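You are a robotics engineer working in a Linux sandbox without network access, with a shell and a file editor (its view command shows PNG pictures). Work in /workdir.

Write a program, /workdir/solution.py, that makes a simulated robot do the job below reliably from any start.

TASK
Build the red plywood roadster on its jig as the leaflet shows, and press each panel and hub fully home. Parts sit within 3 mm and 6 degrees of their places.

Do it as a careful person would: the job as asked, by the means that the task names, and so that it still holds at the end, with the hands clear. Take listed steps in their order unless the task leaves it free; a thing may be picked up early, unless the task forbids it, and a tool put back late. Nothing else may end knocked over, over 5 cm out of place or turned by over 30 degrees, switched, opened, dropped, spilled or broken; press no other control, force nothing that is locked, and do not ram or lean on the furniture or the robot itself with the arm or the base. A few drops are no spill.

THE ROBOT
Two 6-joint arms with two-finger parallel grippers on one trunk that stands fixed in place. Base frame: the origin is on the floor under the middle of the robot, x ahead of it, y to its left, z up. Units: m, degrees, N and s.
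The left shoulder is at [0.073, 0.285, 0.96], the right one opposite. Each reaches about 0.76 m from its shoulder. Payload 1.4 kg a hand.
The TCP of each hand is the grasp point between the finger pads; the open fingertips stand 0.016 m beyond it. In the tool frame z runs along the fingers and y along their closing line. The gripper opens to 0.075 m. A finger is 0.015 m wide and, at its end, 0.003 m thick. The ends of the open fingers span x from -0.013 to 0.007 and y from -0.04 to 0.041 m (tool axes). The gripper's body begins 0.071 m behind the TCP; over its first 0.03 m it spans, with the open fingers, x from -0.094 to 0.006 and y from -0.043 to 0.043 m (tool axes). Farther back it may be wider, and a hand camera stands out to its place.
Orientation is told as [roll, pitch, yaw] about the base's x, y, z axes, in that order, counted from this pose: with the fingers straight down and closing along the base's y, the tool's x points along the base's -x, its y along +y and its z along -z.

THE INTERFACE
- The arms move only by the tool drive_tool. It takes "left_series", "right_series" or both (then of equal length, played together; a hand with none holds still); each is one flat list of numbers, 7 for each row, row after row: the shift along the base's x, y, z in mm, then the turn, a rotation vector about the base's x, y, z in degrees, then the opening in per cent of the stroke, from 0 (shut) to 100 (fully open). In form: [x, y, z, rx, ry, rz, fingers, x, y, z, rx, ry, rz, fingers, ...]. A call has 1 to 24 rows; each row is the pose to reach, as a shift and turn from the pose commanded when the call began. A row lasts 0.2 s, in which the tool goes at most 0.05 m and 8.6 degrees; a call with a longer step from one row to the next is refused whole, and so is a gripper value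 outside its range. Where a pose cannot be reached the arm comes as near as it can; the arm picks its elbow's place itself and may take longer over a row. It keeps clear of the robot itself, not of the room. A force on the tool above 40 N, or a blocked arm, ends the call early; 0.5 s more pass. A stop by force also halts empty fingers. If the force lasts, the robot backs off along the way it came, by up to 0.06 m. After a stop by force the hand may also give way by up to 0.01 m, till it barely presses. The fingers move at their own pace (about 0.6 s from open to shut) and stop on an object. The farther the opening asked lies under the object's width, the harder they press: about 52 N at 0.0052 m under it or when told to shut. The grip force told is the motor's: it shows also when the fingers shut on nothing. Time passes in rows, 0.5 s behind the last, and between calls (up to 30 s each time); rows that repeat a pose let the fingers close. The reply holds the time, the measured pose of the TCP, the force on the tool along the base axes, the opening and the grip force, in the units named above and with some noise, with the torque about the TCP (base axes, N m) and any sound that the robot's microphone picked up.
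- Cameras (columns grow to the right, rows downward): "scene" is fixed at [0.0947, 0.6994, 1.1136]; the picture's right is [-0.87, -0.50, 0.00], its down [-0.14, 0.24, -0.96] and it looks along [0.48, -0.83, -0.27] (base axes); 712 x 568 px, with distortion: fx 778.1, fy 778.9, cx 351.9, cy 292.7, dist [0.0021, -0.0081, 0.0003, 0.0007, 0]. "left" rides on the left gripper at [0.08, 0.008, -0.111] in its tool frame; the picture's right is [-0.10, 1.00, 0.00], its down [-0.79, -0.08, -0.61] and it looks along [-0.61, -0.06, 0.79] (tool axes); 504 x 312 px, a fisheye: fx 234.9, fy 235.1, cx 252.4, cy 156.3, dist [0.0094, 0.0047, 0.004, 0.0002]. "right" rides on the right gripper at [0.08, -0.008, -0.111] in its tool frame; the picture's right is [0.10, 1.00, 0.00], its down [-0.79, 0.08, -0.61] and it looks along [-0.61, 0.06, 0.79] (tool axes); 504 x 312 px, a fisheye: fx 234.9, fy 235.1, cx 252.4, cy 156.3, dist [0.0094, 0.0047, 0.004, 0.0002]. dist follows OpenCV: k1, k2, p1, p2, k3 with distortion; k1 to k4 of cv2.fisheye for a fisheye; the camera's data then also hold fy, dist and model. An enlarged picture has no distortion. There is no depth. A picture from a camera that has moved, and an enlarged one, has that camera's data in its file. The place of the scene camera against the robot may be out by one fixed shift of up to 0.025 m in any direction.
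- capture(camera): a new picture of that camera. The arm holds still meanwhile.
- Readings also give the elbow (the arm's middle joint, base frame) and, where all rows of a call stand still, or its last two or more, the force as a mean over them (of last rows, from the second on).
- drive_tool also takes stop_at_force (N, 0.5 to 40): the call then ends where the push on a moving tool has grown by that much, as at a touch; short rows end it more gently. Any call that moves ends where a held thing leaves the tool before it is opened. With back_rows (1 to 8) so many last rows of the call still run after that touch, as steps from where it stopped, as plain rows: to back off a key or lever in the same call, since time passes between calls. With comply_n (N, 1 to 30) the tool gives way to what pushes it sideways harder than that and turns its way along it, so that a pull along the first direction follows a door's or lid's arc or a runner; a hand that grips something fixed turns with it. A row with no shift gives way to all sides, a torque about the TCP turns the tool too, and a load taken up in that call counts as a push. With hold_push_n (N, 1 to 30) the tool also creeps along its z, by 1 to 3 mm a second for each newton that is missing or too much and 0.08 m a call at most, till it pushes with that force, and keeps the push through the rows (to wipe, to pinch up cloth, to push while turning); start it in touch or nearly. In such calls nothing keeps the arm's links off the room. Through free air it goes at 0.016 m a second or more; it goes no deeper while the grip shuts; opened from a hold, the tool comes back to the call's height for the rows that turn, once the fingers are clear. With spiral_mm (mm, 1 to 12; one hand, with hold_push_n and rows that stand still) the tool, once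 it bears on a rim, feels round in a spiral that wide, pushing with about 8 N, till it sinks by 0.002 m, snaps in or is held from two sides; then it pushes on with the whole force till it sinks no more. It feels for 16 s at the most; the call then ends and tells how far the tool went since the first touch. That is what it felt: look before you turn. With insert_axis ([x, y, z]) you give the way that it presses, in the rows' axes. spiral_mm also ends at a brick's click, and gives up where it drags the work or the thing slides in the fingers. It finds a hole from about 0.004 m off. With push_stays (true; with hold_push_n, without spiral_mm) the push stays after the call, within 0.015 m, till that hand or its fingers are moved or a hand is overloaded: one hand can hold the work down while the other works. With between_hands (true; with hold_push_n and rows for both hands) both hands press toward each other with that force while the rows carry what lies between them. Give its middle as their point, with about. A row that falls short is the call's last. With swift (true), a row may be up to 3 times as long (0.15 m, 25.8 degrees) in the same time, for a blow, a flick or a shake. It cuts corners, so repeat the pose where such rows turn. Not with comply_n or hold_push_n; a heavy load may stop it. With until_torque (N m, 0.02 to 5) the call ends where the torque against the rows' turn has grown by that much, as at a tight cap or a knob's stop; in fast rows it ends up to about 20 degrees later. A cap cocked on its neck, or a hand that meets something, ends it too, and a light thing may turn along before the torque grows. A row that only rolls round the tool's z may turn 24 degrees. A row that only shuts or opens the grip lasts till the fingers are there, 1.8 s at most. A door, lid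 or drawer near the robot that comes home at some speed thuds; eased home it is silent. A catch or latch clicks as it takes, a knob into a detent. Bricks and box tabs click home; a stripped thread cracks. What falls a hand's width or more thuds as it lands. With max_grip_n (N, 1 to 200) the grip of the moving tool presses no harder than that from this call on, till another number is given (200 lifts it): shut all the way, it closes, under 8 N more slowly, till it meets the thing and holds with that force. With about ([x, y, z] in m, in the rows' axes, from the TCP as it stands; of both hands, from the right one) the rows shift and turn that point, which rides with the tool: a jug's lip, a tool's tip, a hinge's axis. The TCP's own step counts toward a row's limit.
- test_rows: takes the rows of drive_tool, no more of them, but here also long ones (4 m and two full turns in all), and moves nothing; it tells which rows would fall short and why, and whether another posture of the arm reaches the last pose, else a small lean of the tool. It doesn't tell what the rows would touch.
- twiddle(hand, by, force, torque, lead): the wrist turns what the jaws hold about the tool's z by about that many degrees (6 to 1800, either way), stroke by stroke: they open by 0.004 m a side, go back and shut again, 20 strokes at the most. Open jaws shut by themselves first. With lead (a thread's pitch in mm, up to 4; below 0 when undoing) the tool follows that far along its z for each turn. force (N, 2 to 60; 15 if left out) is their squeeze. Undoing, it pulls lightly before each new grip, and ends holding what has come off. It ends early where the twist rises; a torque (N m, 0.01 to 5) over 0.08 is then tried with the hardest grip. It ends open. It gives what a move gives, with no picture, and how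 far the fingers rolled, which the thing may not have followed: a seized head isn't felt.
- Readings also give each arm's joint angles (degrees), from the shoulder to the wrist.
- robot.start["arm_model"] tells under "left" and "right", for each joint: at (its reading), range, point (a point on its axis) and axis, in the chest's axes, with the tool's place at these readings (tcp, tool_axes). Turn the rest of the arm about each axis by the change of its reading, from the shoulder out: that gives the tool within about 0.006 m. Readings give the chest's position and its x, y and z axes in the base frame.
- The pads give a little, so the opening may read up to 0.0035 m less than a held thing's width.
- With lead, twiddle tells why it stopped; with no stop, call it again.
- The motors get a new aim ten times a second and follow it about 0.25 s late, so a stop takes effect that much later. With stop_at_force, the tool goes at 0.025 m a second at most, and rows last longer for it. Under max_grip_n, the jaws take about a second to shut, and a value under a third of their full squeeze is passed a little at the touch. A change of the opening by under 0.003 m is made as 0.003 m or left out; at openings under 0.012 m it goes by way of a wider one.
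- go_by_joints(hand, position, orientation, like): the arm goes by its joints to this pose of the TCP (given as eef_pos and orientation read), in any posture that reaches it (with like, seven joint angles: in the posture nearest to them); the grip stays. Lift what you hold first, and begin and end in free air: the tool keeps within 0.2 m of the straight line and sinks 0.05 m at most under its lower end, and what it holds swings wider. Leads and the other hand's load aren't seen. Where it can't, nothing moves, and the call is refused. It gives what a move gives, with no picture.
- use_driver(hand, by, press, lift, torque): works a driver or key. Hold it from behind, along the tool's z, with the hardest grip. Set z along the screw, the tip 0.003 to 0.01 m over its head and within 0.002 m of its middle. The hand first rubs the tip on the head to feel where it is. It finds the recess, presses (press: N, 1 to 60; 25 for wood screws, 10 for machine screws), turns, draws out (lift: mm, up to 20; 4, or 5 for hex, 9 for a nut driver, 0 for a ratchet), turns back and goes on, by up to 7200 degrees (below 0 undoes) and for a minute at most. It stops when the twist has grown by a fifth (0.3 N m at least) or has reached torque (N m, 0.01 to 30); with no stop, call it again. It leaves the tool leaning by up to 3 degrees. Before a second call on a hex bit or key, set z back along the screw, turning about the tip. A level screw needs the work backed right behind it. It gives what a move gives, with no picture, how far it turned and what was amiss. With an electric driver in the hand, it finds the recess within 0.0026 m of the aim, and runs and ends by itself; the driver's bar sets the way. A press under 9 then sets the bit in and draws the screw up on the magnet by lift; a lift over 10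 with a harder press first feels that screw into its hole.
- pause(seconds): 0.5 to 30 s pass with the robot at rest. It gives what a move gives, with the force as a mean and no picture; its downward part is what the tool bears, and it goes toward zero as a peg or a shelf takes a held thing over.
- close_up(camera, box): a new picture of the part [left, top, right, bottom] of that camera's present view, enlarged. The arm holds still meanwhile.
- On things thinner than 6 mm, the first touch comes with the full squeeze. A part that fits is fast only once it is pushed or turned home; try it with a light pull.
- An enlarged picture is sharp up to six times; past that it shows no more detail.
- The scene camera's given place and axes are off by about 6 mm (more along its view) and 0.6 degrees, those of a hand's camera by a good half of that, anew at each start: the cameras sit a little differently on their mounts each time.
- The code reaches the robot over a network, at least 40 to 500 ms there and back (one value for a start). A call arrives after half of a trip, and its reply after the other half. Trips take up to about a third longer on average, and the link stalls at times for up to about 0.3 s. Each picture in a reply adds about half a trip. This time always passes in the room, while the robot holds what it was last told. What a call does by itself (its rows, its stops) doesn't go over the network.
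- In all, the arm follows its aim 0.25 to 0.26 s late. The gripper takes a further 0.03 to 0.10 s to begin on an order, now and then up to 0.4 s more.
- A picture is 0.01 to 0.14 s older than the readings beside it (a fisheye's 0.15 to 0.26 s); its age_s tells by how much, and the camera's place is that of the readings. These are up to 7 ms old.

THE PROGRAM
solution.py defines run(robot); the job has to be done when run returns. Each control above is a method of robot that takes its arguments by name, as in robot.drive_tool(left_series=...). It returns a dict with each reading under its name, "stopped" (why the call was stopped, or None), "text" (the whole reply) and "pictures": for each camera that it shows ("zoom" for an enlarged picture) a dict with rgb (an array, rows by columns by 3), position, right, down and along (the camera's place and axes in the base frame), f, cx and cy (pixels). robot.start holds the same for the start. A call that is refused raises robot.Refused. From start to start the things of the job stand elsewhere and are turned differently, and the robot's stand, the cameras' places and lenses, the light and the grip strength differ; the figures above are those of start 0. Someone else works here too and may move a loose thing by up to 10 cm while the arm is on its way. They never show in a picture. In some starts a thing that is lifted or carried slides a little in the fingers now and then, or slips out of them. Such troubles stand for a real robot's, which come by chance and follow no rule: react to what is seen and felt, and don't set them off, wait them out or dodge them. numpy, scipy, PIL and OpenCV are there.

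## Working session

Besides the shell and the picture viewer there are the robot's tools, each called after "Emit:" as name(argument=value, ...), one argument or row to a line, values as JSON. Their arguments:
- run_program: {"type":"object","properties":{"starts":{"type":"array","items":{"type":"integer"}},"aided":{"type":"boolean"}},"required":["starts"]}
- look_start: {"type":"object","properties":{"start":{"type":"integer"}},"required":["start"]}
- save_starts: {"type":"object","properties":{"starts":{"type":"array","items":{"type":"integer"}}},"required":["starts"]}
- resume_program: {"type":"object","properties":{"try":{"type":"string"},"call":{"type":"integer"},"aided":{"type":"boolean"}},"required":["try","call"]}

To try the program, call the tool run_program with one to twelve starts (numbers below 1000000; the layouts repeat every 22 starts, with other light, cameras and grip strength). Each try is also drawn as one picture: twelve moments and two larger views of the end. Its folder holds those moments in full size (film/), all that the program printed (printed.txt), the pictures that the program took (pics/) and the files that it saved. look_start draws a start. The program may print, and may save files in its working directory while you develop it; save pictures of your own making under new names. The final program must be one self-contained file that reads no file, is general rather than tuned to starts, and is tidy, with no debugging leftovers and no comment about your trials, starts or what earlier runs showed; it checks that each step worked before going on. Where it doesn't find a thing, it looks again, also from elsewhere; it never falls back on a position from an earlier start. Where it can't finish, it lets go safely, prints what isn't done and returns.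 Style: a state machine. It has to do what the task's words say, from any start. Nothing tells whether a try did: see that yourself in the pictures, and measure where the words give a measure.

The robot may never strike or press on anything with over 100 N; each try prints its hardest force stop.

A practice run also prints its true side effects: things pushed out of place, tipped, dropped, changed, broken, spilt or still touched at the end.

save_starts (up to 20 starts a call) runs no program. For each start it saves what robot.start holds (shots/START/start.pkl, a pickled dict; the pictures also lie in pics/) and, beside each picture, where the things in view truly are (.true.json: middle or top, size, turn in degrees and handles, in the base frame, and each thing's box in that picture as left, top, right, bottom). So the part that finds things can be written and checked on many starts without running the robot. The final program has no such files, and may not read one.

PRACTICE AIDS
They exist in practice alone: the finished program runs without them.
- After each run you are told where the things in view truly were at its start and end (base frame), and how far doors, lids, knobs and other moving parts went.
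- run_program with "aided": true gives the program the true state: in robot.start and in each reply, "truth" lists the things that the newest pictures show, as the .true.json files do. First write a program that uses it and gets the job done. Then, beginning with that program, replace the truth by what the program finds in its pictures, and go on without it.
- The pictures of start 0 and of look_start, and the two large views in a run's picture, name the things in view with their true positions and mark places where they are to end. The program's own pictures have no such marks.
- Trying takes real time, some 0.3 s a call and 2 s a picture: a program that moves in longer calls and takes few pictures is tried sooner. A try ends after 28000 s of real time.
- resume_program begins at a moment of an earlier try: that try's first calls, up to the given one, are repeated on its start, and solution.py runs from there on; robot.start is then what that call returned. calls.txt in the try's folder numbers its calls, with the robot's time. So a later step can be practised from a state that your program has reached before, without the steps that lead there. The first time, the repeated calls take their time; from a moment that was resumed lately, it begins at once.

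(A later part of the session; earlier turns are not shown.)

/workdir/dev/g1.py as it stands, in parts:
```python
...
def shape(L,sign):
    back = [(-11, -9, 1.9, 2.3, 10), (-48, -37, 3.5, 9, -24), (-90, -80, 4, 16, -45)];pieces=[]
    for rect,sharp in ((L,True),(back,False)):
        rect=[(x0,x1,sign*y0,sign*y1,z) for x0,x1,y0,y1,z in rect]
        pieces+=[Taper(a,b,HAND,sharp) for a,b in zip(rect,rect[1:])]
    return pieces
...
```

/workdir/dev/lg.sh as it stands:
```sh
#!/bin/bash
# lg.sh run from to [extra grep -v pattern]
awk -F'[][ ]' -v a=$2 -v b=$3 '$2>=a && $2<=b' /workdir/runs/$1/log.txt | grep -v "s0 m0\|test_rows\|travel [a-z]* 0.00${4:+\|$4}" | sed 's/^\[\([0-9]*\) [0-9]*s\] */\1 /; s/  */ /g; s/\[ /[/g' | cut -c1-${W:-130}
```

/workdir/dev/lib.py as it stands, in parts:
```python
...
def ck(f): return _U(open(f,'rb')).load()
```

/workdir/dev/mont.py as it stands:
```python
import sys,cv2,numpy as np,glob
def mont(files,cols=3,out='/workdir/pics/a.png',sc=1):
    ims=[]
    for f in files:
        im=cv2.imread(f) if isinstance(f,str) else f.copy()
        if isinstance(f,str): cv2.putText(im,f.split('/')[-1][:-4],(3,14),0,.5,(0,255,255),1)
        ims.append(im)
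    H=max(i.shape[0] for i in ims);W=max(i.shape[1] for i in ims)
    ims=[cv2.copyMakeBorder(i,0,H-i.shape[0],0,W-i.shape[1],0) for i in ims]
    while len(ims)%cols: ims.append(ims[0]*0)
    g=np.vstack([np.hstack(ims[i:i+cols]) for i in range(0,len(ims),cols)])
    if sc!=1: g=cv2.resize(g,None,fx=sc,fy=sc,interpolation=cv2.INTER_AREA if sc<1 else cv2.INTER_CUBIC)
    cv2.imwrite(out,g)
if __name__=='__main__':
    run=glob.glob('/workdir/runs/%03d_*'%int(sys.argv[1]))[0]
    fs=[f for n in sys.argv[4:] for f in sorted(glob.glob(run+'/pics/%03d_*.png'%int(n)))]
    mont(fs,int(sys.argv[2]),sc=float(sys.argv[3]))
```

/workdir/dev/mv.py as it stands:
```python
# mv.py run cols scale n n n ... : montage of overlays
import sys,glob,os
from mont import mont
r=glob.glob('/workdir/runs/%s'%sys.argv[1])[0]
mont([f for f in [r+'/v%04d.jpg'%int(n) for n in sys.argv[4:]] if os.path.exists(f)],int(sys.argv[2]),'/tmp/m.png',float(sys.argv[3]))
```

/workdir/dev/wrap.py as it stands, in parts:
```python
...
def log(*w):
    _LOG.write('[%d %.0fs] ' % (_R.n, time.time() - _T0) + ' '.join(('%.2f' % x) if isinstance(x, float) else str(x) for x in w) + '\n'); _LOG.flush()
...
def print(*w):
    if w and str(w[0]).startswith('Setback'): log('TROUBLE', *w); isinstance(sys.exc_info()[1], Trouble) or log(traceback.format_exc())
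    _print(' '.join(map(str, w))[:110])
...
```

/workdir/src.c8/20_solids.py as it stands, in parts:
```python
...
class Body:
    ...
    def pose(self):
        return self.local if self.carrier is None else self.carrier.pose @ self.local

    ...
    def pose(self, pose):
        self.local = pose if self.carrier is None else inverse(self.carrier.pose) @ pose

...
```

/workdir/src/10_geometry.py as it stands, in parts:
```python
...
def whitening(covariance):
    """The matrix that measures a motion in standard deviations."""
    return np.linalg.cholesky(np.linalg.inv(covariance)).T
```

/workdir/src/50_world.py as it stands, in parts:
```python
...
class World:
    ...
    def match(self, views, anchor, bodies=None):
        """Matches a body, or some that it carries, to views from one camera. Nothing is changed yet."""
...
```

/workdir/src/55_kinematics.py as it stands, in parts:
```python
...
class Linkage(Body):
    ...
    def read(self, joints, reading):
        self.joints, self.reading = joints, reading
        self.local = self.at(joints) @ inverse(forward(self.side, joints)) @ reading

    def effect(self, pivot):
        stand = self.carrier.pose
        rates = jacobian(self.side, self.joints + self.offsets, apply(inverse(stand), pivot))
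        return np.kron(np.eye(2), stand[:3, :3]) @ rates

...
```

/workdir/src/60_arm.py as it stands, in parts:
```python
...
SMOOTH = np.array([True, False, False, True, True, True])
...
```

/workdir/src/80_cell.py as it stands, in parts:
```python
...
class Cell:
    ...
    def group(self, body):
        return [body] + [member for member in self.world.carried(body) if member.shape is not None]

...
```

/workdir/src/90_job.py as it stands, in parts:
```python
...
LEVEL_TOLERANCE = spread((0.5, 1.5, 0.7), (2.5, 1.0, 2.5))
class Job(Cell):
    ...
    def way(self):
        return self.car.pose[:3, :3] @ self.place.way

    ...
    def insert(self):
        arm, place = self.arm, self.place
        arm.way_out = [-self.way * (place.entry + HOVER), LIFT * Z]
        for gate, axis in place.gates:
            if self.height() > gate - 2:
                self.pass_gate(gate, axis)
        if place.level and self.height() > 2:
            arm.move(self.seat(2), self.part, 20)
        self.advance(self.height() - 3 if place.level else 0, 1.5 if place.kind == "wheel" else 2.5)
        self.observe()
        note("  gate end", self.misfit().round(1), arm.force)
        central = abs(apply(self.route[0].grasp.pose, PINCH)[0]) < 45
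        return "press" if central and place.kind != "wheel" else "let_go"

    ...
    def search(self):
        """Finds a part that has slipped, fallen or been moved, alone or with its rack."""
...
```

```bash
cd /workdir && cat src/60_arm.py
```

```text
# --------------------------------------------------------------------------------------------------------------- arm

STROKE, ROW_SHIFT, ROW_TURN, ROWS = 75.0, 48.0, 8.3, 24
STIFFNESS = np.radians([80, 80, 80, 10, 10, 10]) * 1000
PULSE_GAIN = np.array([0.9, 1.0, 1.0, 0.7, 0.7, 0.7])
PULSE_NOISE = np.array([0.08, 0.14, 0.14, 0.11, 0.11, 0.11])
PLAY, PINCH = (1.2, 0.25), np.array([1.0, 0.0, 11.0])
SMOOTH = np.array([True, False, False, True, True, True])


class Trouble(Exception):
    """A step did not work out."""


def burden(joints):
    """A factor on each joint's friction: the shoulder's grows as the arm leans out."""
    return 1 + np.eye(6)[1] * (0.63 * np.sin(np.radians(np.maximum(joints, -20))) - 0.45)


def camera_pose(picture):
    down = unit(np.asarray(picture["down"], float))
    return frame(unit(np.cross(down, picture["along"])), down, np.asarray(picture["position"]) * 1000)


class Eye:
    """A camera."""

    def __init__(self, rig, name, camera):
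        self.rig, self.name, self.camera = rig, name, camera
        self.lens = View(rig.robot.start["pictures"][name], camera)

    def picture(self, points):
        """A new picture: the whole of it, or enlarged round some points."""
        if points is None:
            return self.rig.call("capture", camera=self.name)["pictures"][self.name]
        pixels, shape = np.clip(self.lens.project(points), 0, self.lens.size), np.array([1, 0.8 if self.name == "scene" else 1])
        half = shape * np.clip((np.ptp(pixels, axis=0) / shape).max() / 2 + 10, self.lens.size[0] / 12, self.lens.size[0] / 3.8)
        middle = np.clip((pixels.min(0) + pixels.max(0)) / 2, half, self.lens.size - half)
        box = np.round(np.r_[middle - half, middle + half]).astype(int).tolist()
        return self.rig.call("close_up", camera=self.name, box=box)["pictures"]["zoom"]

    def view(self, points=None):
        return View(self.picture(points), self.camera)


class Hand:
    """The solid parts of a gripper and its camera, riding on a frame."""

    def __init__(self, tool, side):
        self.tool = tool
        self.fingers = [Body(name, SHAPES[name], carrier=tool) for name in ("finger", "thumb")]
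        self.bodies = self.fingers + [Body("palm", SHAPES["palm"], carrier=tool),
                                      Body("mount", SHAPES["mount"], shift(0, 8 * side, 0), tool)]

    def spread(self, opening):
        for finger, sign in zip(self.fingers, (1, -1)):
            finger.local = shift(0, sign * opening / 2, 0)

    def at(self, pose, opening):
        self.tool.pose = pose
        self.spread(opening)
        return self.bodies


class Arm(Eye):
    """One arm, steered joint by joint. A joint stays behind its aim by a lag, and starts only beyond a threshold."""

    def __init__(self, rig, name):
        self.world, self.name, self.side, start = rig.world, name, SIDES[name], rig.robot.start
        self.joints = self.aim = np.delete(start[name + "_joint angles"], 2)
        self.stand = self.world.add(Body("stand", None))
        self.world.shake(self.stand, shift(SHOULDER * (1, self.side, 1)), (5, 3, 2), 0.5)
        self.linkage = self.world.add(Linkage(self.side, self.stand, self.joints, self.read_pose(start)),
                                      (1.0, 1.0, 1.0), (1.6, 1.6, 1.6))
        self.play = self.world.add(Body("play", None, carrier=self.linkage), *PLAY)
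        seat = shift(1, 0, -0.3) @ turn((0.35 * self.side, 0.78, 0))
        self.tool = self.world.add(Body("tool", None, seat, self.play), 0.6, 0.2)
        self.mount = inverse(self.linkage.reading) @ camera_pose(start["pictures"][name])
        super().__init__(rig, name, self.world.add(Body("camera", None, inverse(seat) @ self.mount, self.tool), 3, 0.4))
        self.jaws = self.world.add(Body("jaws", None, carrier=self.tool))
        self.hand, self.ghost = Hand(self.jaws, self.side), Hand(Body("ghost", None), self.side)
        self.limbs = [Body(name, SHAPES[name]) for name in ("forearm", "wrist")]
        for body in self.hand.bodies + self.limbs:
            self.world.add(body)
        self.lags = np.array([[0.4, 1.5, 0.8, 1.3, 1.0, 0.85], [0.4, 2.2, 1.25, 1.3, 1.0, 0.85]])
        self.thresholds = self.lags + 0.1
        self.opening, self.in_step, self.way_out, self.handicap = STROKE, False, [], 0
        self.read(start)

    def read_pose(self, reply):
        pose = shift(np.asarray(reply[self.name + "_eef_pos"]) * 1000)
        pose[:3, :3] = Rotation.from_euler("xyz", reply[self.name + "_orientation"], degrees=True).as_matrix()
        return pose @ DOWN

    def read(self, reply):
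        joints = np.delete(reply[self.name + "_joint angles"], 2)
        travel = norm(joints - self.joints)
        if travel > 0.15:
            self.world.loosen(self.play, *PLAY, 0.95 * np.exp(-travel / 30))
        self.joints = joints
        self.linkage.read(joints, self.read_pose(reply))
        self.force = np.asarray(reply.get(self.name + "_mean force", reply[self.name + "_force"]), float)
        self.width = reply[self.name + "_grip_width"] * 1000
        self.hand.spread(self.width)
        for limb, pose in zip(self.limbs, links(self.side, joints + self.linkage.offsets)[2:]):
            limb.local = pose

    @property
    def load(self):
        return [body for body in self.world.carried(self.tool) if body.shape is not None]

    @property
    def empty(self):
        return self.width < 2

    @property
    def solids(self):
        return self.hand.bodies + self.limbs + self.load

    def joints_for(self, pose, body=None):
        """The joints that bring the tool, or a body that it carries, to a pose."""
        end = inverse(self.stand.pose) @ pose @ inverse((body or self.tool).pose) @ self.linkage.pose
        return backward(self.side, end) - self.linkage.offsets

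    def tool_at(self, joints):
        return self.stand.pose @ self.linkage.at(joints) @ self.play.local @ self.tool.local

    def phantom(self, joints, opening, load):
        """The solid parts of the arm and a load, as they would be at some joints."""
        bones = links(self.side, joints + self.linkage.offsets)[2:]
        return (self.ghost.at(self.tool_at(joints), opening)
                + [Body(limb.name, limb.shape, pose) for limb, pose in zip(self.limbs, bones)]
                + [Body(body.name, body.shape, body.local, self.ghost.tool) for body in load])

    def leaning(self, joints, senses):
        """The aim that keeps joints moving each in its sense, or at rest where the sense is 0."""
        return joints + burden(joints) * (self.lags[0] * (senses + 1) + self.lags[1] * (senses - 1)) / 2

    def rows(self, aims):
        """The series for some aims, with turns that run on past half a circle."""
        origin, rows = forward(self.side, self.aim), [np.zeros(7)]
        for aim in aims:
            step = difference(forward(self.side, aim), origin)
            step[3:] = min(step[3:], step[3:] - 360 * unit(step[3:]), key=lambda way: norm(way - rows[-1][3:6]))
            rows.append(np.r_[step, 100 * self.opening / STROKE])
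        return {self.name + "_series": np.ravel(rows[1:]).tolist()}

    def send(self, aims):
        """Plays aims, one a row, with more rows between those that lie far apart."""
        if not self.in_step:
            self.synchronise()
        dense = []
        for start, end in zip([self.aim] + list(aims), aims):
            step = difference(forward(self.side, end), forward(self.side, start))
            count = int(1.1 * max(norm(step[:3]) / ROW_SHIFT, norm(step[3:]) / ROW_TURN)) + 1
            dense += list(np.linspace(start, end, count + 1)[1:])
        for first in range(0, len(dense), ROWS):
            batch = dense[first:first + ROWS]
            reply = self.rig.call("drive_tool", **self.rows(batch))
            self.aim = batch[-1]
            if reply["stopped"] or "out of reach" in reply["text"]:
                for arm in self.rig.arms:
                    arm.aim, arm.in_step = arm.joints, False
                raise Trouble(f"the {self.name} arm stopped: {reply['stopped'] or reply['text'].splitlines()[0]}")
        for arm in self.rig.arms:
            if arm.load and arm.empty:
                raise Trouble(f"the {arm.load[0].name} has slipped out of the fingers")

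    def can_aim(self, aims):
        """Whether the robot would accept some aims, which it does not where they lie in its own body."""
        if not self.in_step:
            self.synchronise()
        rows = self.rows(aims[::-1 - len(aims) // ROWS][::-1])
        return "every row is in reach" in self.rig.call("test_rows", **rows)["text"]

    def synchronise(self):
        """Makes the aim known again, at the start and after a call that was cut short."""
        pose = forward(self.side, self.joints)
        angles = Rotation.from_matrix((pose @ DOWN)[:3, :3]).as_euler("xyz", degrees=True)
        self.aim = self.joints
        self.rig.call("go_by_joints", hand=self.name, position=(pose[:3, 3] / 1000).tolist(),
                      orientation=angles.tolist(), like=np.insert(self.joints, 2, 0).tolist())
        self.in_step = True

    def grip(self, opening):
        self.opening = float(np.clip(opening, 0, STROKE))
        self.send([self.aim] * 4)

    def glide(self, path):
        """Follows a path of joints, one a row, leading each joint by its lag."""
        path = np.vstack([self.joints, path])
        moving = np.ptp(path, axis=0) > 0.25
        path = np.where(moving, path, self.joints)
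        senses = np.clip(np.diff(path, axis=0) / 0.02, -1, 1)
        aims = [self.leaning(path[0], 0.8 * senses[0])] + list(self.leaning(path[1:], senses))
        self.send(aims + [aims[-1]] * 3 + [self.leaning(path[-1], 0)] * 2)
        learnt = np.flatnonzero((np.abs(senses[-1]) == 1) & (np.ptp(path, axis=0) > 1))
        rows = (senses[-1, learnt] < 0).astype(int)
        missing = ((path[-1] - self.joints) * senses[-1])[learnt]
        self.lags[rows, learnt] = np.clip(self.lags[rows, learnt] + 0.3 * np.clip(missing, -0.6, 0.6), 0, 3.2)

    def path(self, poses, body):
        """The joints that take the tool, or a body that it carries, through some poses."""
        path = self.joints_for(np.array([(body or self.tool).pose, *poses]), body)
        if slack(path[1:]).min() < -3:
            raise Trouble(f"the {self.name} arm cannot reach that far")
        return path[1:] - path[0] + self.joints

    def move(self, goal, body=None, speed=60):
        """Takes the tool, or a body that it carries, along a straight line to a pose."""
        self.glide(self.path(line((body or self.tool).pose, goal, speed), body))

    def withdraw(self, offset, speed=60):
        """Shifts the tool by an offset, or by as much of it as is within reach."""
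        poses = line(self.tool.pose, shift(offset) @ self.tool.pose, speed)
        poses = list(itertools.takewhile(lambda pose: slack(self.joints_for(pose)) > -2, poses))
        if poses:
            self.glide(self.path(poses, None))

    def leave(self):
        """Goes back into free air by the way that was noted on coming."""
        while self.way_out:
            offset = self.way_out.pop(0)
            self.withdraw(offset, 25 + norm(offset))

    def bearing(self, poses, force, body=None, tolerance=None):
        """The aims that follow poses while the fingertips push with a force. Given a tolerance, the shoulder and the
        elbow, which move in jerks, stay at rest, and the other joints keep to the poses as well as they can."""
        steps, rates = self.path(poses, body) - self.joints, self.linkage.effect(apply(self.tool.pose, PINCH))
        onward = np.linalg.solve(rates, np.r_[unit(force), 0, 0, 0])
        if tolerance is not None:
            effects = whitening(tolerance) @ self.linkage.effect((body or self.tool).pose[:3, 3])
            instead = np.linalg.pinv(effects * SMOOTH) @ effects
            steps, onward = steps @ instead.T, instead @ onward
        senses = np.clip((np.diff(np.vstack([steps[:1], steps]), axis=0) + 0.2 * onward) / 0.01, -1, 1)
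        return list(self.leaning(self.joints + steps, senses) + np.degrees(force @ rates[:3]) / STIFFNESS)

    def relax(self):
        """Takes the load off the joints where they stand."""
        for _ in range(2):
            self.send(np.linspace(self.aim, self.leaning(self.joints, 0), 3)[[1, 2, 2]])

    def nudge(self, steps):
        """Moves some joints a little, by a short pulse beyond their thresholds."""
        start, senses, columns = self.joints, np.sign(steps), np.arange(6)
        rows, rest = (senses < 0).astype(int), self.leaning(start + steps, 0)
        thresholds = self.thresholds[rows, columns]
        pulse = np.where(senses, start + senses * burden(start) * thresholds + steps / PULSE_GAIN, rest)
        self.send([pulse, pulse, rest, rest])
        missing = (start + steps - self.joints) * senses
        missing += 0.08 * (np.abs(self.joints - start) < 0.05) * np.abs(senses)
        self.thresholds[rows, columns] = np.clip(thresholds + 0.5 * missing, 0, self.lags.max(0) + 1)

    def servo(self, goal, tolerance, body=None, tries=8):
        """Nudges as few joints as will do till a pose is met within a tolerance, which is given as a covariance.
        Tells how many nudges it made."""
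        body, scale = body or self.tool, whitening(tolerance)
        for attempt in range(tries + 1):
            error = scale @ difference(goal, body.pose)
            if norm(error) < 1 or attempt == tries:
                return attempt
            effects, options = scale @ self.linkage.effect(body.pose[:3, 3]), []
            for chosen in map(np.array, itertools.product((False, True), repeat=6)):
                if chosen.any():
                    matrix, steps = effects[:, chosen], np.zeros(6)
                    steps[chosen] = np.linalg.solve(matrix.T @ matrix + 0.02 * np.eye(chosen.sum()), matrix.T @ error)
                    noise = np.sum((matrix * (PULSE_NOISE + 0.1 * np.abs(steps))[chosen]) ** 2)
                    options.append((norm(error - effects @ steps) ** 2 + 0.25 * np.log1p(2 * noise), steps))
            steps = min(options, key=lambda option: option[0])[1]
            if np.abs(steps).max() > 1.5:
                self.glide(np.linspace(self.joints, self.joints + steps, 2 + int(np.abs(steps).max() / 2))[1:])
            else:
                self.nudge(steps)

    def view(self, points=None):
        picture = self.picture(points)
        self.world.loosen(self.play, *PLAY, 0.99)
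        self.linkage.read(self.joints, camera_pose(picture) @ inverse(self.mount))
        return View(picture, self.camera)


class Rig:
    """The robot with its two arms."""

    def __init__(self, robot, world):
        self.robot, self.world, self.snapped = robot, world, False
        self.arms = [Arm(self, name) for name in SIDES]
        camera = Body("camera", None, camera_pose(robot.start["pictures"]["scene"]))
        self.overseer = Eye(self, "scene", world.add(camera, 14, 0.6))

    def other(self, arm):
        return self.arms[arm is self.arms[0]]

    def call(self, control, **arguments):
        try:
            reply = getattr(self.robot, control)(**arguments)
        except self.robot.Refused as refusal:
            raise Trouble(f"{control} was refused: {refusal}") from None
        self.snapped |= "snap" in reply["text"]
        if "time" in reply:
            for arm in self.arms:
                arm.read(reply)
        return reply
```

```bash
cd /workdir && dev/sum.sh runs/041_start80 runs/041_start67 runs/041_start68 | cut -c1-200 | grep -v '^$' | grep -i "hub\|wheel\|##"
```

```text
## runs/041_start80
  696 rear left wheel 4.30 ll =>[-0.3 0.3 -0.9 0. -6.6 0. ]
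  756 rear right wheel 4.50 rr^ =>[ 0.2 -0.1 -0.6 0.4 -6.5 0.5]
  827 front left wheel 3.60 ll^ =>[ 0.8 -0.2 -0.2 -2.2 -0.3 -2. ]
  901 front right wheel 3.30 rr =>[-0.2 0.1 -0.9 0. 1.3 -0.1]
  949 rear left hub 11.70 ll spun0-0
  971 rear left hub 9.60 ll 14* =>[ 0. -0. -0. -0. 0. -0.]
 1034 rear right hub 22.90 rr spun0-0
 1058 rear right hub 21.10 rr spun-0+0
 1079 rear right hub 23.00 rr.. 26* =>[ 0. -0. -0. -0. -0. -0.1]
 1136 front left hub 11.00 ll
      !! 1189 TROUBLE Setback in insert: the front left hub is out of sight
      !! 1211 TROUBLE Setback in insert: the front left hub is out of sight
      !! 1233 TROUBLE Setback in insert: the front left hub is out of sight
      !! 1271 TROUBLE Setback in choose: the front left hub is out of reach
      !! 1335 TROUBLE Setback in choose: the front left hub is out of reach
      !! 1449 TROUBLE Setback in search: the hub is nowhere to be seen
## runs/041_start67
  700 rear left wheel 3.70 ll^ =>[ 0.1 0.2 -0.4 -0.1 1.5 -0. ]
  766 rear right wheel 5.40 ll =>[ 0.4 -0.2 -0.7 0.3 3.1 0.7]
  820 front left wheel 4.30 ll^ =>[ 0.2 -1. 0.5 -3.8 0. -3.3]
  887 front right wheel 3.50 rr =>[-0.2 -0.1 -1. 0.1 -2.3 -0. ]
  944 rear left hub 14.00 ll spun-0-0
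  964 rear left hub 11.60 ll^ 14* =>[-0. 0. -0. -0. 0. -0.]
 1037 rear right hub 17.20 rr spun0-0
 1061 rear right hub 18.30 rr spun0+0
 1081 rear right hub 16.10 rr^.. 26* =>[ 0.1 0. -0. -0. 0. 0. ]
 1158 front left hub 21.90 ll
      !! 1211 TROUBLE Setback in insert: the front left hub is out of sight
      !! 1236 TROUBLE Setback in insert: the front left hub is out of sight
      !! 1255 TROUBLE Setback in insert: the front left hub is out of sight
 1277 front left hub 25.40 ll^. 20* =>[-0. -0. 0.1 0.1 0. 0. ]
 1349 front right hub 19.20 rr spun0+1
 1373 front right hub 17.70 rr~~~~~
      !! 1485 TROUBLE Setback in insert: the front right hub does not go in
      !! 1572 TROUBLE Setback in insert: the front right hub does not go in
      !! 1661 TROUBLE Setback in insert: the front right hub does not go in
 1683 front right hub 26.60 rll^. 20* =>[ 0.1 -0.1 -0.1 -0.1 0. -0. ]
## runs/041_start68
  821 rear left wheel 7.30 ll =>[ 0.1 0.5 -0.6 -0. -1.4 0.7]
  880 rear right wheel 15.40 ll^ =>[-0.1 -0.1 -0.9 0. -0.2 0.1]
  949 front left wheel 10.00 rr^ =>[ 0.2 0.4 -0.6 -0.7 1.8 -1.2]
 1012 front right wheel 4.40 rr =>[ 0.6 -0.2 -0.1 0.9 0.6 2.9]
 1073 rear left hub 23.60 rll^. 20* =>[ 0.1 0. -0.1 -0. -0. 0. ]
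 1169 rear right hub 20.00 rr spun0-0
 1190 rear right hub 18.40 rr....
      !! 1275 TROUBLE Setback in let_go: the rear right hub is not in its place
 1331 front left hub 24.10 rll^. 20* =>[ 0. -0.2 -0.1 0. 0. 0. ]
 1420 front right hub 23.70 rll~... 32* =>[ 0. -0. 0. 0. 0. 0.]
```

```bash
cd /workdir && for r in 80 67 68; do echo "# $r"; grep -h "see \(hub\|wheel\) [ZS].*BAD" runs/041_start$r/log.txt | grep -v "s0 m" | sed 's/^\[\([0-9]*\) [0-9]*s\] */\1 /; s/  */ /g; s/\[ /[/g' | awk '{split($6,a,"s"); if (a[2]>=12) print}' | cut -c1-90 | head -24; done
```

```text
# 80
747 see wheel Z q0.43 s92 m0 BAD [-0.1 0. 0.1 0.1 0.1 0. ]
747 see wheel Z q0.45 s96 m0 BAD [-1. 0.1 0.8 0.1 2.4 -0.1]
818 see wheel Z q0.40 s86 m1 BAD [0. 0. 0. 0.1 -0.1 0.1]
822 see wheel Z q0.42 s94 m2 BAD [0.1 0. 0.1 0.1 0. 0.1]
885 see wheel Z q0.31 s134 m24 BAD [-0.6 0.7 -0.4 1.2 2.2 0.5]
885 see wheel Z q0.48 s135 m0 BAD [0.5 -0.5 -0.9 -1. -1.8 -1.4]
911 see wheel Z q0.38 s94 m35 BAD [0.2 -0.6 0.8 0.3 -0.5 -0.2]
940 see wheel Z q0.42 s80 m1 BAD [-0. 0. -0. 0.1 -0. -0. ]
1189 see hub Z q0.44 s49 m0 BAD [-0. 0. -0.1 -0.1 0. 0. ]
1211 see hub Z q0.45 s69 m0 BAD [0. 0. -0.1 -0. -0. 0. ]
1233 see hub Z q0.44 s79 m0 BAD [-0. 0. -0. -0. 0. 0.1]
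1255 see hub S q0.00 s106 m0 BAD [-0.2 -0. 0.3 0. 0. -0. ]
1255 see hub S q0.00 s108 m0 BAD [0. 0.1 0.3 0.1 0.1 -0.1]
1266 see hub S q0.00 s86 m0 BAD [-0. -0. -0.5 0.2 -0.1 -0. ]
1266 see hub S q0.00 s109 m0 BAD [-0. -0.1 -0.2 0. -0. -0. ]
1266 see hub S q0.00 s93 m0 BAD [0. -0.1 -0.4 0. -0.1 -0. ]
1266 see hub S q0.00 s100 m0 BAD [0.2 0. -0.3 0. -0. -0. ]
1266 see hub S q0.00 s79 m0 BAD [0.2 -0. -0.3 0. -0.1 -0.2]
1266 see hub S q0.00 s82 m0 BAD [0.2 0. -0.3 0.1 -0.1 -0.1]
1266 see hub S q0.00 s121 m0 BAD [0. 0. 0. 0.5 -0. -0. ]
1266 see hub S q0.00 s119 m0 BAD [-0. -0. -0.1 0.1 0.1 0. ]
1266 see hub S q0.00 s119 m0 BAD [-0.1 -0. 0.1 0. 0.3 0.1]
1266 see hub S q0.00 s116 m0 BAD [0.1 0. 0.1 -0. 0.1 -0.1]
1266 see hub S q0.00 s87 m0 BAD [-0.2 0. -0.2 0.1 -0. 0. ]
# 67
887 see wheel Z q0.27 s118 m7 BAD [-0.5 -0.2 0.7 -1.1 2.6 -1.6]
951 see hub Z q0.42 s41 m5 BAD [-0.2 -0.7 0.2 0. 0.2 -0.1]
1211 see hub Z q0.42 s72 m0 BAD [0. -0. 0. 0. -0.1 -0. ]
1211 see hub Z q0.42 s72 m0 BAD [0. -0. 0.1 0. -0.1 -0. ]
1236 see hub Z q0.42 s74 m0 BAD [0. -0. -0.1 -0.2 0. 0. ]
1236 see hub Z q0.43 s74 m0 BAD [-0. 0. -0.3 -0.2 -0.5 0. ]
1255 see hub Z q0.44 s70 m0 BAD [0. -0. -0.1 -0.1 -0.1 0. ]
# 68
871 see wheel Z q0.44 s93 m1 BAD [0.1 0. 0.1 -0. -0. 0. ]
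875 see wheel Z q0.44 s87 m1 BAD [0.1 0. 0.1 -0.1 -0. 0.1]
1073 see wheel Z q0.42 s138 m14 BAD [-0.6 -0.3 -0.3 -1.5 5. -0.8]
```

```bash
cd /workdir/dev; python3 mv.py 041_start80 4 0.9 1188 1189 1185 1233; cp /tmp/m.png /tmp/m1.png; python3 mv.py 041_start67 4 0.9 1211 1484 1485 1470; python3 -c "
import cv2,numpy as np
a=cv2.imread('/tmp/m1.png');b=cv2.imread('/tmp/m.png');w=max(a.shape[1],b.shape[1])
p=lambda x:np.pad(x,((0,0),(0,w-x.shape[1]),(0,0)))
m=np.vstack([p(a),p(b)]);cv2.imwrite('/tmp/m.png',cv2.resize(m,None,fx=.78,fy=.78,interpolation=cv2.INTER_AREA))"; cd ..; W=150 dev/lg.sh 041_start67 1400 1486 "see chassis" | head -90
```

```text
1400 see hub Z q0.88 s106 m0 [-0.2 0. 0.1 -0.1 0.1 -0.2]
1404 servo r [1.6 3.4 2.6 0.7 -0.3 -0.1] -> [0.2 0.2 0.1 -0.1 -0.1 -0.3] n 4
1406 see hub Z q0.89 s105 m0 [-0.1 0. 0.1 -0. -0.1 -0. ]
1406 servo r [-0.2 0.3 -0.3 -0. -0.1 -0.1] -> [-0.2 0.3 -0.3 -0. -0.1 -0.1] n 0
1406 STATE insert front right hub t=1833
1409 see hub Z q0.83 s99 m0 [0. -0. -0. 0. 0.1 0. ]
1409 gate 8.50 [-0.1 -11.1 1. 0. -0.2 -1.1] [0.63 -0.84 -0.86]
1410 swept 1.00 0.50 [-0.5 -9.3 2.4 0.3 -0.4 1.4] [-0.99 -0.49 0.11]
1413 see hub Z q0.85 s86 m0 [-0. 0. 0. -0.1 0.1 -0.1]
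1413 gate 8.50 [-1.5 -8.6 2.6 0.3 -0.2 1.8] [0.63 -1.98 -1.66]
1416 see hub Z q0.84 s99 m0 [0. -0. 0. 0. -0. 0.]
1418 servo r [-0.3 -1. -2.8 -0.3 0.5 -0.2] -> [0.1 0.4 0.5 0.1 -0.1 -0.2] n 2
1420 see hub Z q0.81 s103 m0 [0. -0. -0. 0.1 0. 0. ]
1421 servo r [0.8 0.1 0.3 0.1 -0.2 -0.2] -> [0.4 0.1 0.3 0.2 -0. -0. ] n 1
1423 see hub Z q0.85 s106 m0 [0. 0. -0. -0. 0. -0.]
1423 servo r [-0.1 1. 0.2 0.3 -0.1 0.1] -> [-0.1 1. 0.2 0.3 -0.1 0.1] n 0
1426 see hub Z q0.80 s87 m0 [-0.1 -0. 0.1 -0. 0. -0. ]
1426 gate 8.50 [-2.2 -8.7 1. 0. 0.1 4.1] [0.28 1.15 -0.93]
1427 swept 1.00 0.50 [-0.8 -8.5 3.8 0.7 -0.9 -1.3] [1.09 -0.73 -1.21]
1430 see hub Z q0.85 s86 m1 [0. 0. -0.1 -0.3 0. -0.3]
1430 gate 8.50 [-0.1 -8.5 4.4 0.7 -0.4 3.3] [-0.27 0.07 -0.31]
1433 see hub Z q0.88 s105 m0 [0. -0. -0. 0. -0.1 0. ]
1438 servo r [-1.6 0.7 -2.5 0. 0.4 0. ] -> [0.2 0.3 -0.2 0.4 0. -0.5] n 5
1440 see hub Z q0.85 s105 m0 [0. -0. -0. 0. -0. 0.]
1440 servo r [-0.1 0.7 -0.3 0.3 0. -0.3] -> [-0.1 0.7 -0.3 0.3 0. -0.3] n 0
1443 see hub Z q0.79 s87 m0 [-0.1 -0. 0.1 0. 0.1 -0. ]
1443 gate 8.50 [-3.2 -8.8 -0.2 -0.4 0.4 3.5] [-0.37 1.25 -0.81]
1444 swept 1.00 0.50 [-1.4 -7.6 4.3 0.5 -0.7 -0.7] [0.43 -0.91 -0.62]
1447 see hub Z q0.85 s85 m0 [0. -0. -0. -0.2 -0. -0.1]
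1447 gate 8.50 [-1.1 -8.6 3. 0.2 -0.1 4. ] [0.27 -0.23 -0.76]
1450 see hub Z q0.83 s99 m0 [0. -0. -0. 0. -0. -0.]
1455 servo r [-1. -0.3 -2.8 -0.2 0.1 -0.2] -> [1. 0.3 1.5 0.2 -0. -0.1] n 5
1457 see hub Z q0.79 s102 m0 [0.1 0. -0.1 0.1 -0. -0. ]
1458 servo r [1.2 -0.1 1.7 0.2 -0.1 0.1] -> [-0. -0.2 -0.1 -0.2 0.2 0.4] n 1
1460 see hub Z q0.86 s105 m0 [-0. 0. -0. -0.1 0. -0. ]
1460 servo r [-0.3 0.5 -0. -0.1 0.2 0.7] -> [-0.3 0.5 -0. -0.1 0.2 0.7] n 0
1463 see hub Z q0.83 s85 m0 [-0. -0. 0.1 0. -0. -0. ]
1463 gate 8.50 [-2. -8.7 0.3 0.3 0. 3.7] [-0.25 0.65 -0.79]
1464 swept 1.00 0.50 [-2. -7.7 2.3 0.9 -0.5 -1.5] [0.56 -1. -0.83]
1467 see hub Z q0.84 s85 m0 [-0. 0. 0. -0.1 -0. -0.1]
1467 gate 8.50 [-0.5 -8.6 2.6 0.9 -0.2 3.6] [0.04 -0.69 -0.17]
1470 see hub Z q0.84 s99 m0 [0.1 0. -0.1 0. -0. -0. ]
1473 servo r [-0.9 -0.6 -2.4 -0.5 0.2 -0.2] -> [0. 0.7 0.5 0.2 -0.1 -0.1] n 3
1475 see hub Z q0.84 s105 m0 [0.1 -0. -0.1 0. -0. -0. ]
1478 servo r [-0.1 1.1 0.5 -0. -0.1 -0. ] -> [-0.5 0.1 -0.5 -0.3 0.1 -0.3] n 3
1480 see hub Z q0.84 s102 m0 [-0.1 -0. 0. -0. -0. -0. ]
1480 servo r [-0.1 -0.1 -0.6 -0.1 -0. -0.3] -> [-0.1 -0.1 -0.6 -0.1 -0. -0.3] n 0
1483 see hub Z q0.77 s85 m0 [-0. -0. 0.1 0. 0. 0. ]
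1483 gate 8.50 [-2.5 -8.7 -0. -0. 0.2 2.6] [-0.65 0.58 -0.37]
1484 swept 1.00 0.50 [2.3 -9.3 6.1 1.2 -1. -0.5] [-0.73 -0.05 -0.08]
1485 TROUBLE Setback in insert: the front right hub does not go in
1485 STATE recover front right hub t=1916
```

View /tmp/m.png

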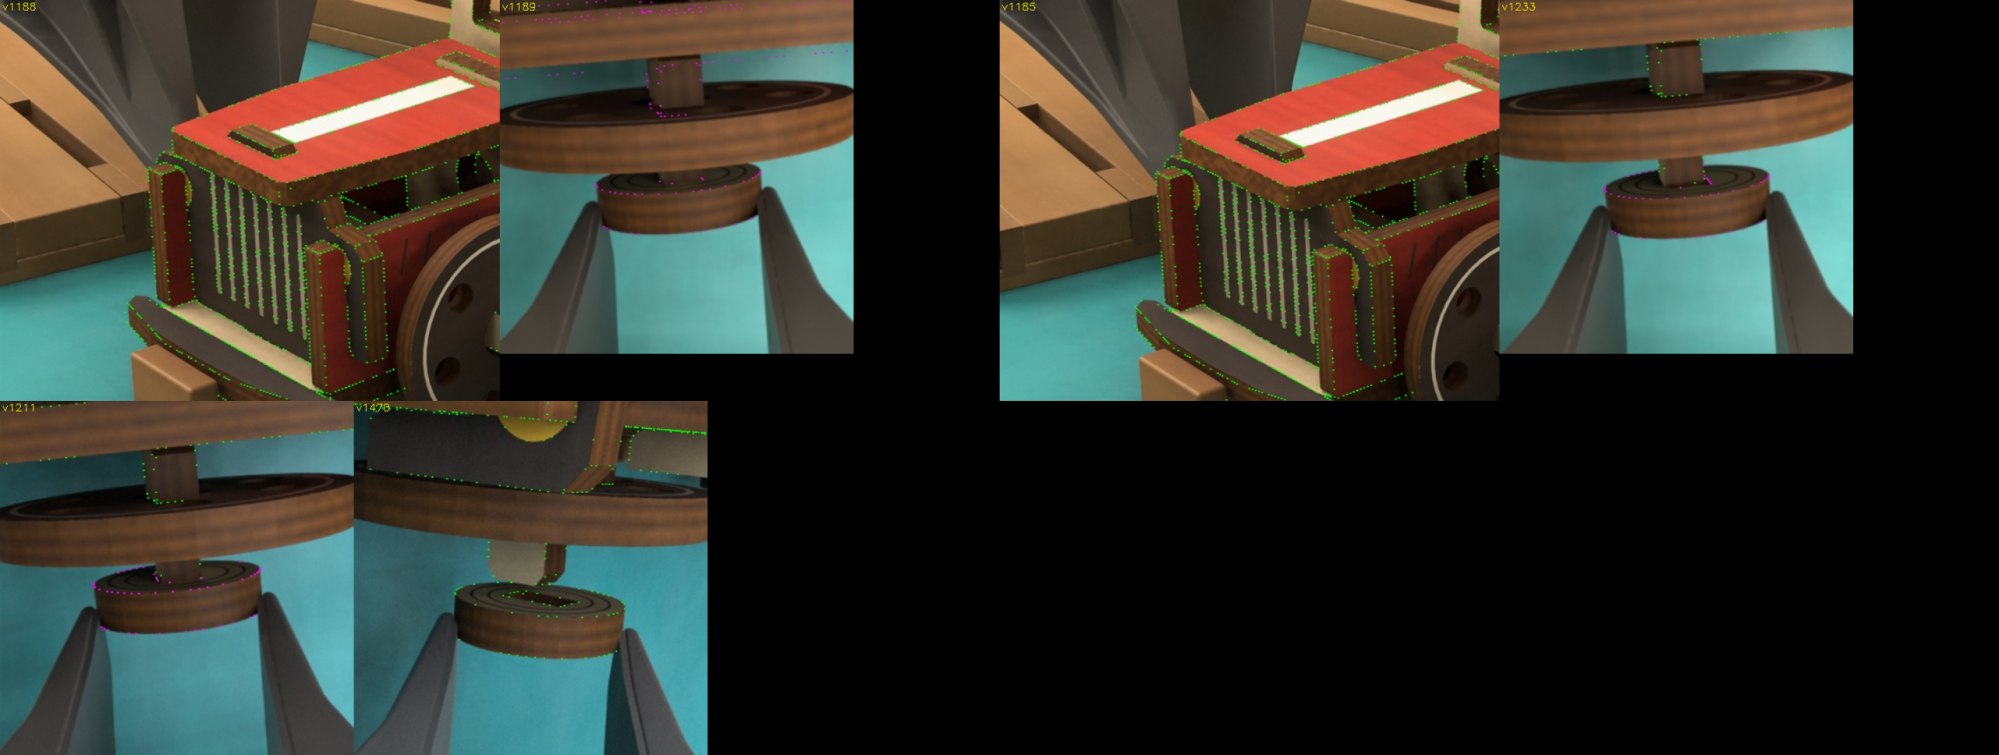

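```bash
cd /workdir/dev; python3 a7.py 041_start67 1424 1428 | cut -c1-200; python3 a7.py 041_start67 1441 1445 | cut -c1-200;  cat a7.py; sed -n 1,140p ../src/30_models.py | grep -n -i "hub\|stub\|wheel\|Place\|gate" 
```

```text
1424 5 q0 [ 42.3  46.2 132.5 -55.5 105.9 111.5] aim-q0 [-2.3 -0.4 -0.  -2.1 -6.7 -3.8] last [-2.3 -0.4 -0.  -2.1 -6.7 -3.8] dq [-1.8  0.   0.  -1.  -5.2 -3.2] [ 0.  1. -1.]
1427 14 q0 [ 40.5  46.2 132.5 -56.5 100.7 108.3] aim-q0 [ 3.3 -0.6 -0.4  0.3  8.3  5.3] last [ 3.3 -0.6 -0.4  0.3  8.3  5.3] dq [2.7 0.  0.  0.3 7.1 4.5] [ 1. -1. -1.]
1428 4 q0 [ 43.2  46.2 132.5 -56.2 107.8 112.8] aim-q0 [-2.6 -0.6 -0.4 -2.2 -9.4 -4.5] last [-2.6 -0.6 -0.4 -2.2 -9.4 -4.5] dq [-2.6  0.   0.  -0.9 -6.9 -3.9] [-0.  0. -0.]
1441 5 q0 [ 42.   46.2 132.5 -55.6 105.  111. ] aim-q0 [-1.8 -0.4 -0.  -1.8 -5.3 -2.9] last [-1.8 -0.4 -0.  -1.8 -5.3 -2.9] dq [-1.1  0.   0.  -0.4 -3.7 -2.2] [-0.  1. -1.]
1444 14 q0 [ 40.9  46.2 132.5 -56.  101.3 108.8] aim-q0 [ 2.6 -0.6 -0.4 -1.5  6.9  4.4] last [ 2.6 -0.6 -0.4 -1.5  6.9  4.4] dq [ 2.1 -0.1  0.  -0.3  5.5  3.5] [ 0. -1. -1.]
1445 4 q0 [ 43.   46.1 132.5 -56.3 106.8 112.3] aim-q0 [-2.6 -0.6 -0.4 -1.9 -9.1 -4.5] last [-2.6 -0.6 -0.4 -1.9 -9.1 -4.5] dq [-2.6  0.   0.  -0.4 -6.7 -3.9] [ 0. -0. -1.]
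from lib import *
D=pickle.load(open('/workdir/runs/%s/data.pkl'%sys.argv[1],'rb'))
for d in D:
    if isinstance(d[2],str) and d[2]=='send' and (int(sys.argv[2])<=d[0]<=int(sys.argv[3])):
        n,name,_,q0,aims,q1,f=d
        k=np.abs(aims-q0).max(1).argmax()
        print(n,len(aims),'q0',q0.round(1),'aim-q0',(aims[k]-q0).round(1),'last',(aims[-1]-q0).round(1),'dq',(q1-q0).round(1),f.round(0))
1:# ------------------------------------------------------------------------------------------- the kit and the workplace
3:# parallel to it when the part is in place.
7:AXLES, TRACK, AXLE_HEIGHT, STUB_END = (-70, 70), 33, 8, 59.5
30:    axle = mirrored([(44, 0), (44, 3), (57.9, 3), (STUB_END, 4.6), (STUB_END, 11.4), (57.9, 13), (44, 13), (44, 20)]
71:def wheel_shape():
90:    "wheel": wheel_shape(),
91:    "hub": Shape(Slab(circle(0, 0, 13, 32), [rectangle(-3.2, 3.2, -5.2, 5.2)], pose=ALONG)),
94:    "wheel rack": Shape(block(-56, 56, -110, 110, 0, 15.7, BEECH)),
113:    "wheel rack": [pocket("wheel", x, y, 28, 90) for x in (0, 42) for y in (-45, 45)]
114:                  + [pocket("hub", -42, y, 13, 90) for y in (-90, -30, 30, 90)],
```

```bash
cd /workdir/dev; cat lib.py | head -40; cat > q1.py <<'E'
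from lib import *
import glob,re
for run in sorted(glob.glob('/workdir/runs/041_*')+glob.glob('/workdir/runs/037_*')):
    L=open(run+'/log.txt').read().splitlines()
    for i,l in enumerate(L):
        m=re.match(r'\[(\d+) .*STATE insert (.*(hub|wheel))',l)
        if not m: continue
        n=int(m.group(1));seq=[];first=None
        for k in L[i+1:]:
            if 'STATE' in k: break
            if ' gate ' in k and 'gate end' not in k:
                seq.append('g'); first=first or re.sub(r'\s+',' ',re.search(r'\] +gate \S+ (\[.*?\])',k).group(1))
            if 'swept' in k: seq.append('~')
            if 'chamfer' in k: seq.append('^')
            if 'TROUBLE' in k: seq.append('!')
        try: j=ck('%s/ck%04d.pkl'%(run,n))
        except Exception as e: continue
        j=j[1] if isinstance(j,tuple) else j
        a=j.arm; J=a.linkage.effect(j.part.pose[:3,3]); E=whitening(LEVEL_TOLERANCE)@J
        s=np.linalg.solve(J,np.r_[j.way,0,0,0]); t=np.linalg.pinv(E*SMOOTH)@E@s
        print(run[-11:],n,m.group(2).replace('rear ','r').replace('front ','f').replace('left ','l').replace('right ','r'),a.name[0],(J@t*np.sign(j.way[1])).round(2),'%.2f'%np.abs(t).max(),''.join(seq)[:12],first)
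E
python3 q1.py | grep hub | cut -c1-170
```

```text
# loads the src files for offline work
import sys,json,os,glob,pickle,time
sys.path.insert(0,'/workdir/dev')
from mont import mont
UPTO=os.environ.get('UPTO','99')
for _f in sorted(glob.glob('/workdir/src/*.py')):
    if os.path.basename(_f)[:2]<=UPTO: exec(compile(open(_f).read(),_f,'exec'))
np.set_printoptions(precision=2,suppress=True,linewidth=170)
def ld(f):
    c=json.load(open(f[:-4]+'.json'))
    for k in ('position','right','down','along'): c[k]=np.array(c[k])
    c['rgb']=cv2.imread(f)[:,:,::-1].copy();return c
def campose(c):
    U,_,Vt=np.linalg.svd(np.array([c['right'],c['down'],c['along']]).T)
    T=np.eye(4);T[:3,:3]=U@Vt;T[:3,3]=np.array(c['position'])*1000;return T
def mkview(f,cam=None):
    c=ld(f);v=View(c,cam or Body('cam',None,campose(c)));v.raw=c['rgb'];return v
def overlay(view,scene,bodies,sc=2,col=(0,255,255),raw=None):
    im=cv2.resize(np.ascontiguousarray((view.raw if raw is None else raw)[:,:,::-1]).astype('u1'),None,fx=sc,fy=sc,interpolation=cv2.INTER_CUBIC)
    o=view.camera.pose[:3,3]
    if not bodies: return im
    pts=np.vstack([apply(b.pose,b.shape.points) for b in bodies]);px=view.project(pts);k=view.shows(px,0)
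    pts,px=pts[k],px[k];k=cast(scene,o,unit(pts-o))[0]>norm(pts-o)-.4
    for u,v in px[k]: cv2.circle(im,(int(((u+.5)*sc-.5)*16),int(((v+.5)*sc-.5)*16)),9,col,-1,cv2.LINE_AA,4)
    return im
def truth(s):
    th={}
    for cam in ('scene','left','right'):
        for t in json.load(open(f'/workdir/shots/{s}/pics/000_{cam}.true.json'))['things']: th[(t['name'],tuple(t['centre']))]=t
    return list(th.values())
def racks(s):
    th=truth(s);g=lambda n:[t for t in th if n in t['name']];c=lambda n:np.mean([t['centre'] for t in g(n)],0)*1000
    o={}
    o['side rack']=shift(*c('body side')[:2],740)@turn([0,0,g('body side')[0]['yaw']+180])
    o['panel rack']=shift(*c('cross wall')[:2],740)@turn([0,0,g('cross wall')[0]['yaw']+90])
    o['wheel rack']=shift(*c('road wheel')[:2],740)@turn([0,0,g('road wheel')[0]['yaw']+90])@shift(-21,0,0)
    o['engine cover']=shift(c('engine'))@turn([0,0,g('engine')[0]['yaw']+90])
    o['rear deck']=shift(c('rear deck'))@turn([0,0,g('rear deck')[0]['yaw']+90])
    return o

037_start14 961 rlhub l [ 0.02  1.   -0.   -0.02  0.03 -0.07] 0.18 g [ 0.1 5.3 0.4 0.2 -0.3 0.4]
037_start14 1047 rrhub r [-0.08  0.41  0.16  0.07  0.01  0.31] 0.36 g~g~ggggg^g [-1.3 -8.1 0.8 0.7 -0.1 2.4]
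037_start19 1133 rlhub l [ 0.    0.98 -0.01 -0.03  0.03 -0.23] 0.33 g~g~g~g~g~g~ [ 1.3 8.6 0.5 1.2 -0.4 2.5]
037_start19 1192 rlhub l [ 0.06  0.9  -0.02 -0.05  0.06 -0.44] 0.61 g [-0.5 6.1 0.3 0.7 -0.4 2.8]
/037_start6 1207 rlhub l [ 0.01  1.   -0.   -0.04  0.01 -0.04] 0.18 g [0.3 5.8 0.1 1.2 0.1 0.9]
/037_start6 1299 rrhub r [ 0.04  0.98  0.02 -0.06 -0.08 -0.15] 0.26 g^g^g~g [ 0.4 -7.1 0.6 -2.3 -1.4 -2.1]
/037_start6 1394 flhub r [ 0.01  0.98 -0.    0.11 -0.03  0.16] 0.17 g^g [-0.2 7.2 0.3 -0.1 0.1 -1. ]
/037_start6 1453 frhub r [-0.02  0.99  0.    0.01 -0.05 -0.09] 0.21 g^g [ 0. -7.2 0.9 0.4 -0.3 -0.6]
041_start66 967 rlhub l [ 0.02  0.98 -0.01 -0.05  0.04 -0.22] 0.30 g [ 0.1 6. 0.2 0.6 -0.2 2.5]
041_start66 1050 rrhub r [ 0.03  1.    0.   -0.02 -0.03 -0.08] 0.20 g [ 0.3 -6.4 0.1 -0.3 -0.3 -0.6]
041_start66 1136 flhub r [-0.04  0.98 -0.01  0.08 -0.04  0.17] 0.15 g [ 0. 6.2 0.6 -0.7 0.1 -0.7]
041_start66 1190 frhub r [-0.04  1.    0.    0.01 -0.02 -0.06] 0.20 g^g [ 1.1 -7.9 -0.1 -0.4 -0.5 -0.8]
041_start67 1014 rlhub l [-0.02  1.   -0.   -0.    0.   -0.  ] 0.12 g^g [ 1.1 7.9 0. -0.3 -0.3 0.7]
041_start67 1130 rrhub r [-0.    0.91  0.04 -0.07 -0.08 -0.41] 0.48 g^g [ 0.3 -7.2 0.8 -0.7 -0.9 -3.7]
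041_start67 1208 flhub l [-0.06  1.    0.    0.01  0.   -0.01] 0.16 ! None
041_start67 1233 flhub l [-0.05  1.   -0.    0.01  0.   -0.01] 0.16 ! None
041_start67 1252 flhub l [-0.06  1.    0.    0.01  0.   -0.01] 0.16 ! None
041_start67 1324 flhub l [-0.06  1.   -0.    0.   -0.01  0.04] 0.15 g^g [ 0.8 6.8 -1.1 0.4 -0.2 -0.7]
041_start67 1406 frhub r [-0.15  0.28  0.12  0.01 -0.05 -0.16] 0.26 g~gg~gg~gg~g [ -0.1 -11.1 1. 0. -0.2 -1.1]
041_start67 1501 frhub r [-0.09  0.3   0.12  0.03  0.03  0.46] 0.58 g~gg~gg~gg~g [-1.8 -8.8 0.5 -0.1 0.2 3.4]
041_start67 1589 frhub r [-0.09  0.33  0.12  0.04  0.04  0.52] 0.65 g~gg~gg~gg~g [-2.3 -8.7 0.2 -0.3 0.2 3.6]
041_start67 1753 frhub l [-0.    0.97  0.02  0.05  0.07  0.19] 0.11 g^g [-0.1 -7.1 0.1 0.6 0.3 0.9]
041_start68 1144 rlhub l [ 0.    1.   -0.01 -0.01  0.   -0.01] 0.12 g^g [ 0.1 7. -0.8 -0.1 -0.1 1. ]
041_start68 1239 rrhub r [ 0.01  0.89  0.04 -0.08 -0.1  -0.41] 0.47 gg [-0.3 -6.9 1.5 -2.1 -0.9 -3.4]
041_start68 1304 rrhub r [-0.06  0.9   0.04 -0.07 -0.09 -0.37] 0.43 g~g [ 2.9 -8.4 1.2 0.1 -1.1 -3.2]
041_start68 1395 flhub l [-0.04  1.    0.    0.    0.02 -0.04] 0.17 g^g [ 0.6 6.7 0.1 0.8 0.1 -0.1]
041_start68 1483 frhub l [-0.04  0.98  0.    0.07  0.04  0.17] 0.13 g~g [-0.9 -8.4 -0.1 -0.4 0.1 0.9]
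041_start75 1091 rlhub l [ 0.03  1.    0.   -0.    0.   -0.01] 0.13 g^g [-0.7 7.7 -0.4 -0.3 0.1 0.7]
041_start75 1175 rrhub l [0.04 0.99 0.   0.09 0.02 0.15] 0.10 g~g^g~g^g^gg [ 2.6 -8.4 -0.6 0. 0.1 0.4]
041_start75 1313 flhub l [-0.03  1.    0.    0.01 -0.01  0.03] 0.17 g^g [-0.3 6.8 0.1 0.8 0.2 0.1]
041_start75 1404 frhub l [-0.03  0.98  0.01  0.08  0.04  0.18] 0.14 g [-0.1 -5.6 0. 0.6 0.3 1.4]
041_start78 1037 rlhub l [ 0.07  0.99 -0.07  0.01  0.01 -0.06] 0.17 ! None
041_start78 1071 rlhub l [ 0.07  0.99 -0.07  0.01  0.01 -0.06] 0.16 ! None
041_start78 1105 rlhub l [ 0.07  0.99 -0.07  0.01  0.01 -0.06] 0.16 ! None
041_start78 1238 rlhub l [ 0.08  0.99 -0.07  0.01  0.01 -0.06] 0.16 ! None
041_start78 1272 rlhub l [ 0.08  0.99 -0.07  0.01  0.01 -0.06] 0.16 ! None
041_start78 1306 rlhub l [ 0.08  0.99 -0.07  0.01  0.01 -0.06] 0.16 ! None
041_start78 1427 rlhub l [ 0.08  0.99 -0.07  0.02  0.02 -0.06] 0.17 ! None
041_start78 1452 rlhub l [ 0.08  0.99 -0.07  0.02  0.02 -0.06] 0.17 ! None
041_start80 1015 rlhub l [-0.    1.   -0.   -0.02  0.02 -0.06] 0.17 g [ 0.2 6.1 0.2 0.9 -0.4 0.8]
041_start80 1113 rrhub r [ 0.04  0.96  0.02 -0.06 -0.06 -0.28] 0.37 g [ 0.2 -5.8 0.2 -0.6 -0.5 -2.4]
041_start80 1186 flhub l [-0.03  1.    0.    0.01  0.01 -0.04] 0.18 ! None
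041_start80 1208 flhub l [-0.02  1.    0.    0.01  0.01 -0.05] 0.19 ! None
041_start80 1230 flhub l [-0.02  1.    0.    0.01  0.01 -0.04] 0.18 ! None
041_start85 1081 rlhub l [ 0.02  0.98 -0.01 -0.07  0.03 -0.22] 0.33 g [ 0.3 4.7 0.4 -0.2 -0.2 2. ]
041_start85 1166 rrhub r [ 0.05  1.    0.   -0.02 -0.01 -0.04] 0.14 g~g [ 0.5 -8.2 -0.7 -0.8 0.1 -0.5]
041_start85 1246 flhub r [-0.02  0.98 -0.01  0.07 -0.05  0.16] 0.12 g^g [ 0.6 6.7 0.4 -1. -0.3 -1.1]
041_start85 1312 frhub r [-0.03  1.    0.    0.   -0.01 -0.01] 0.15 ggg [-0.1 -7.1 2.4 -0.3 -0.2 -0.1]
```

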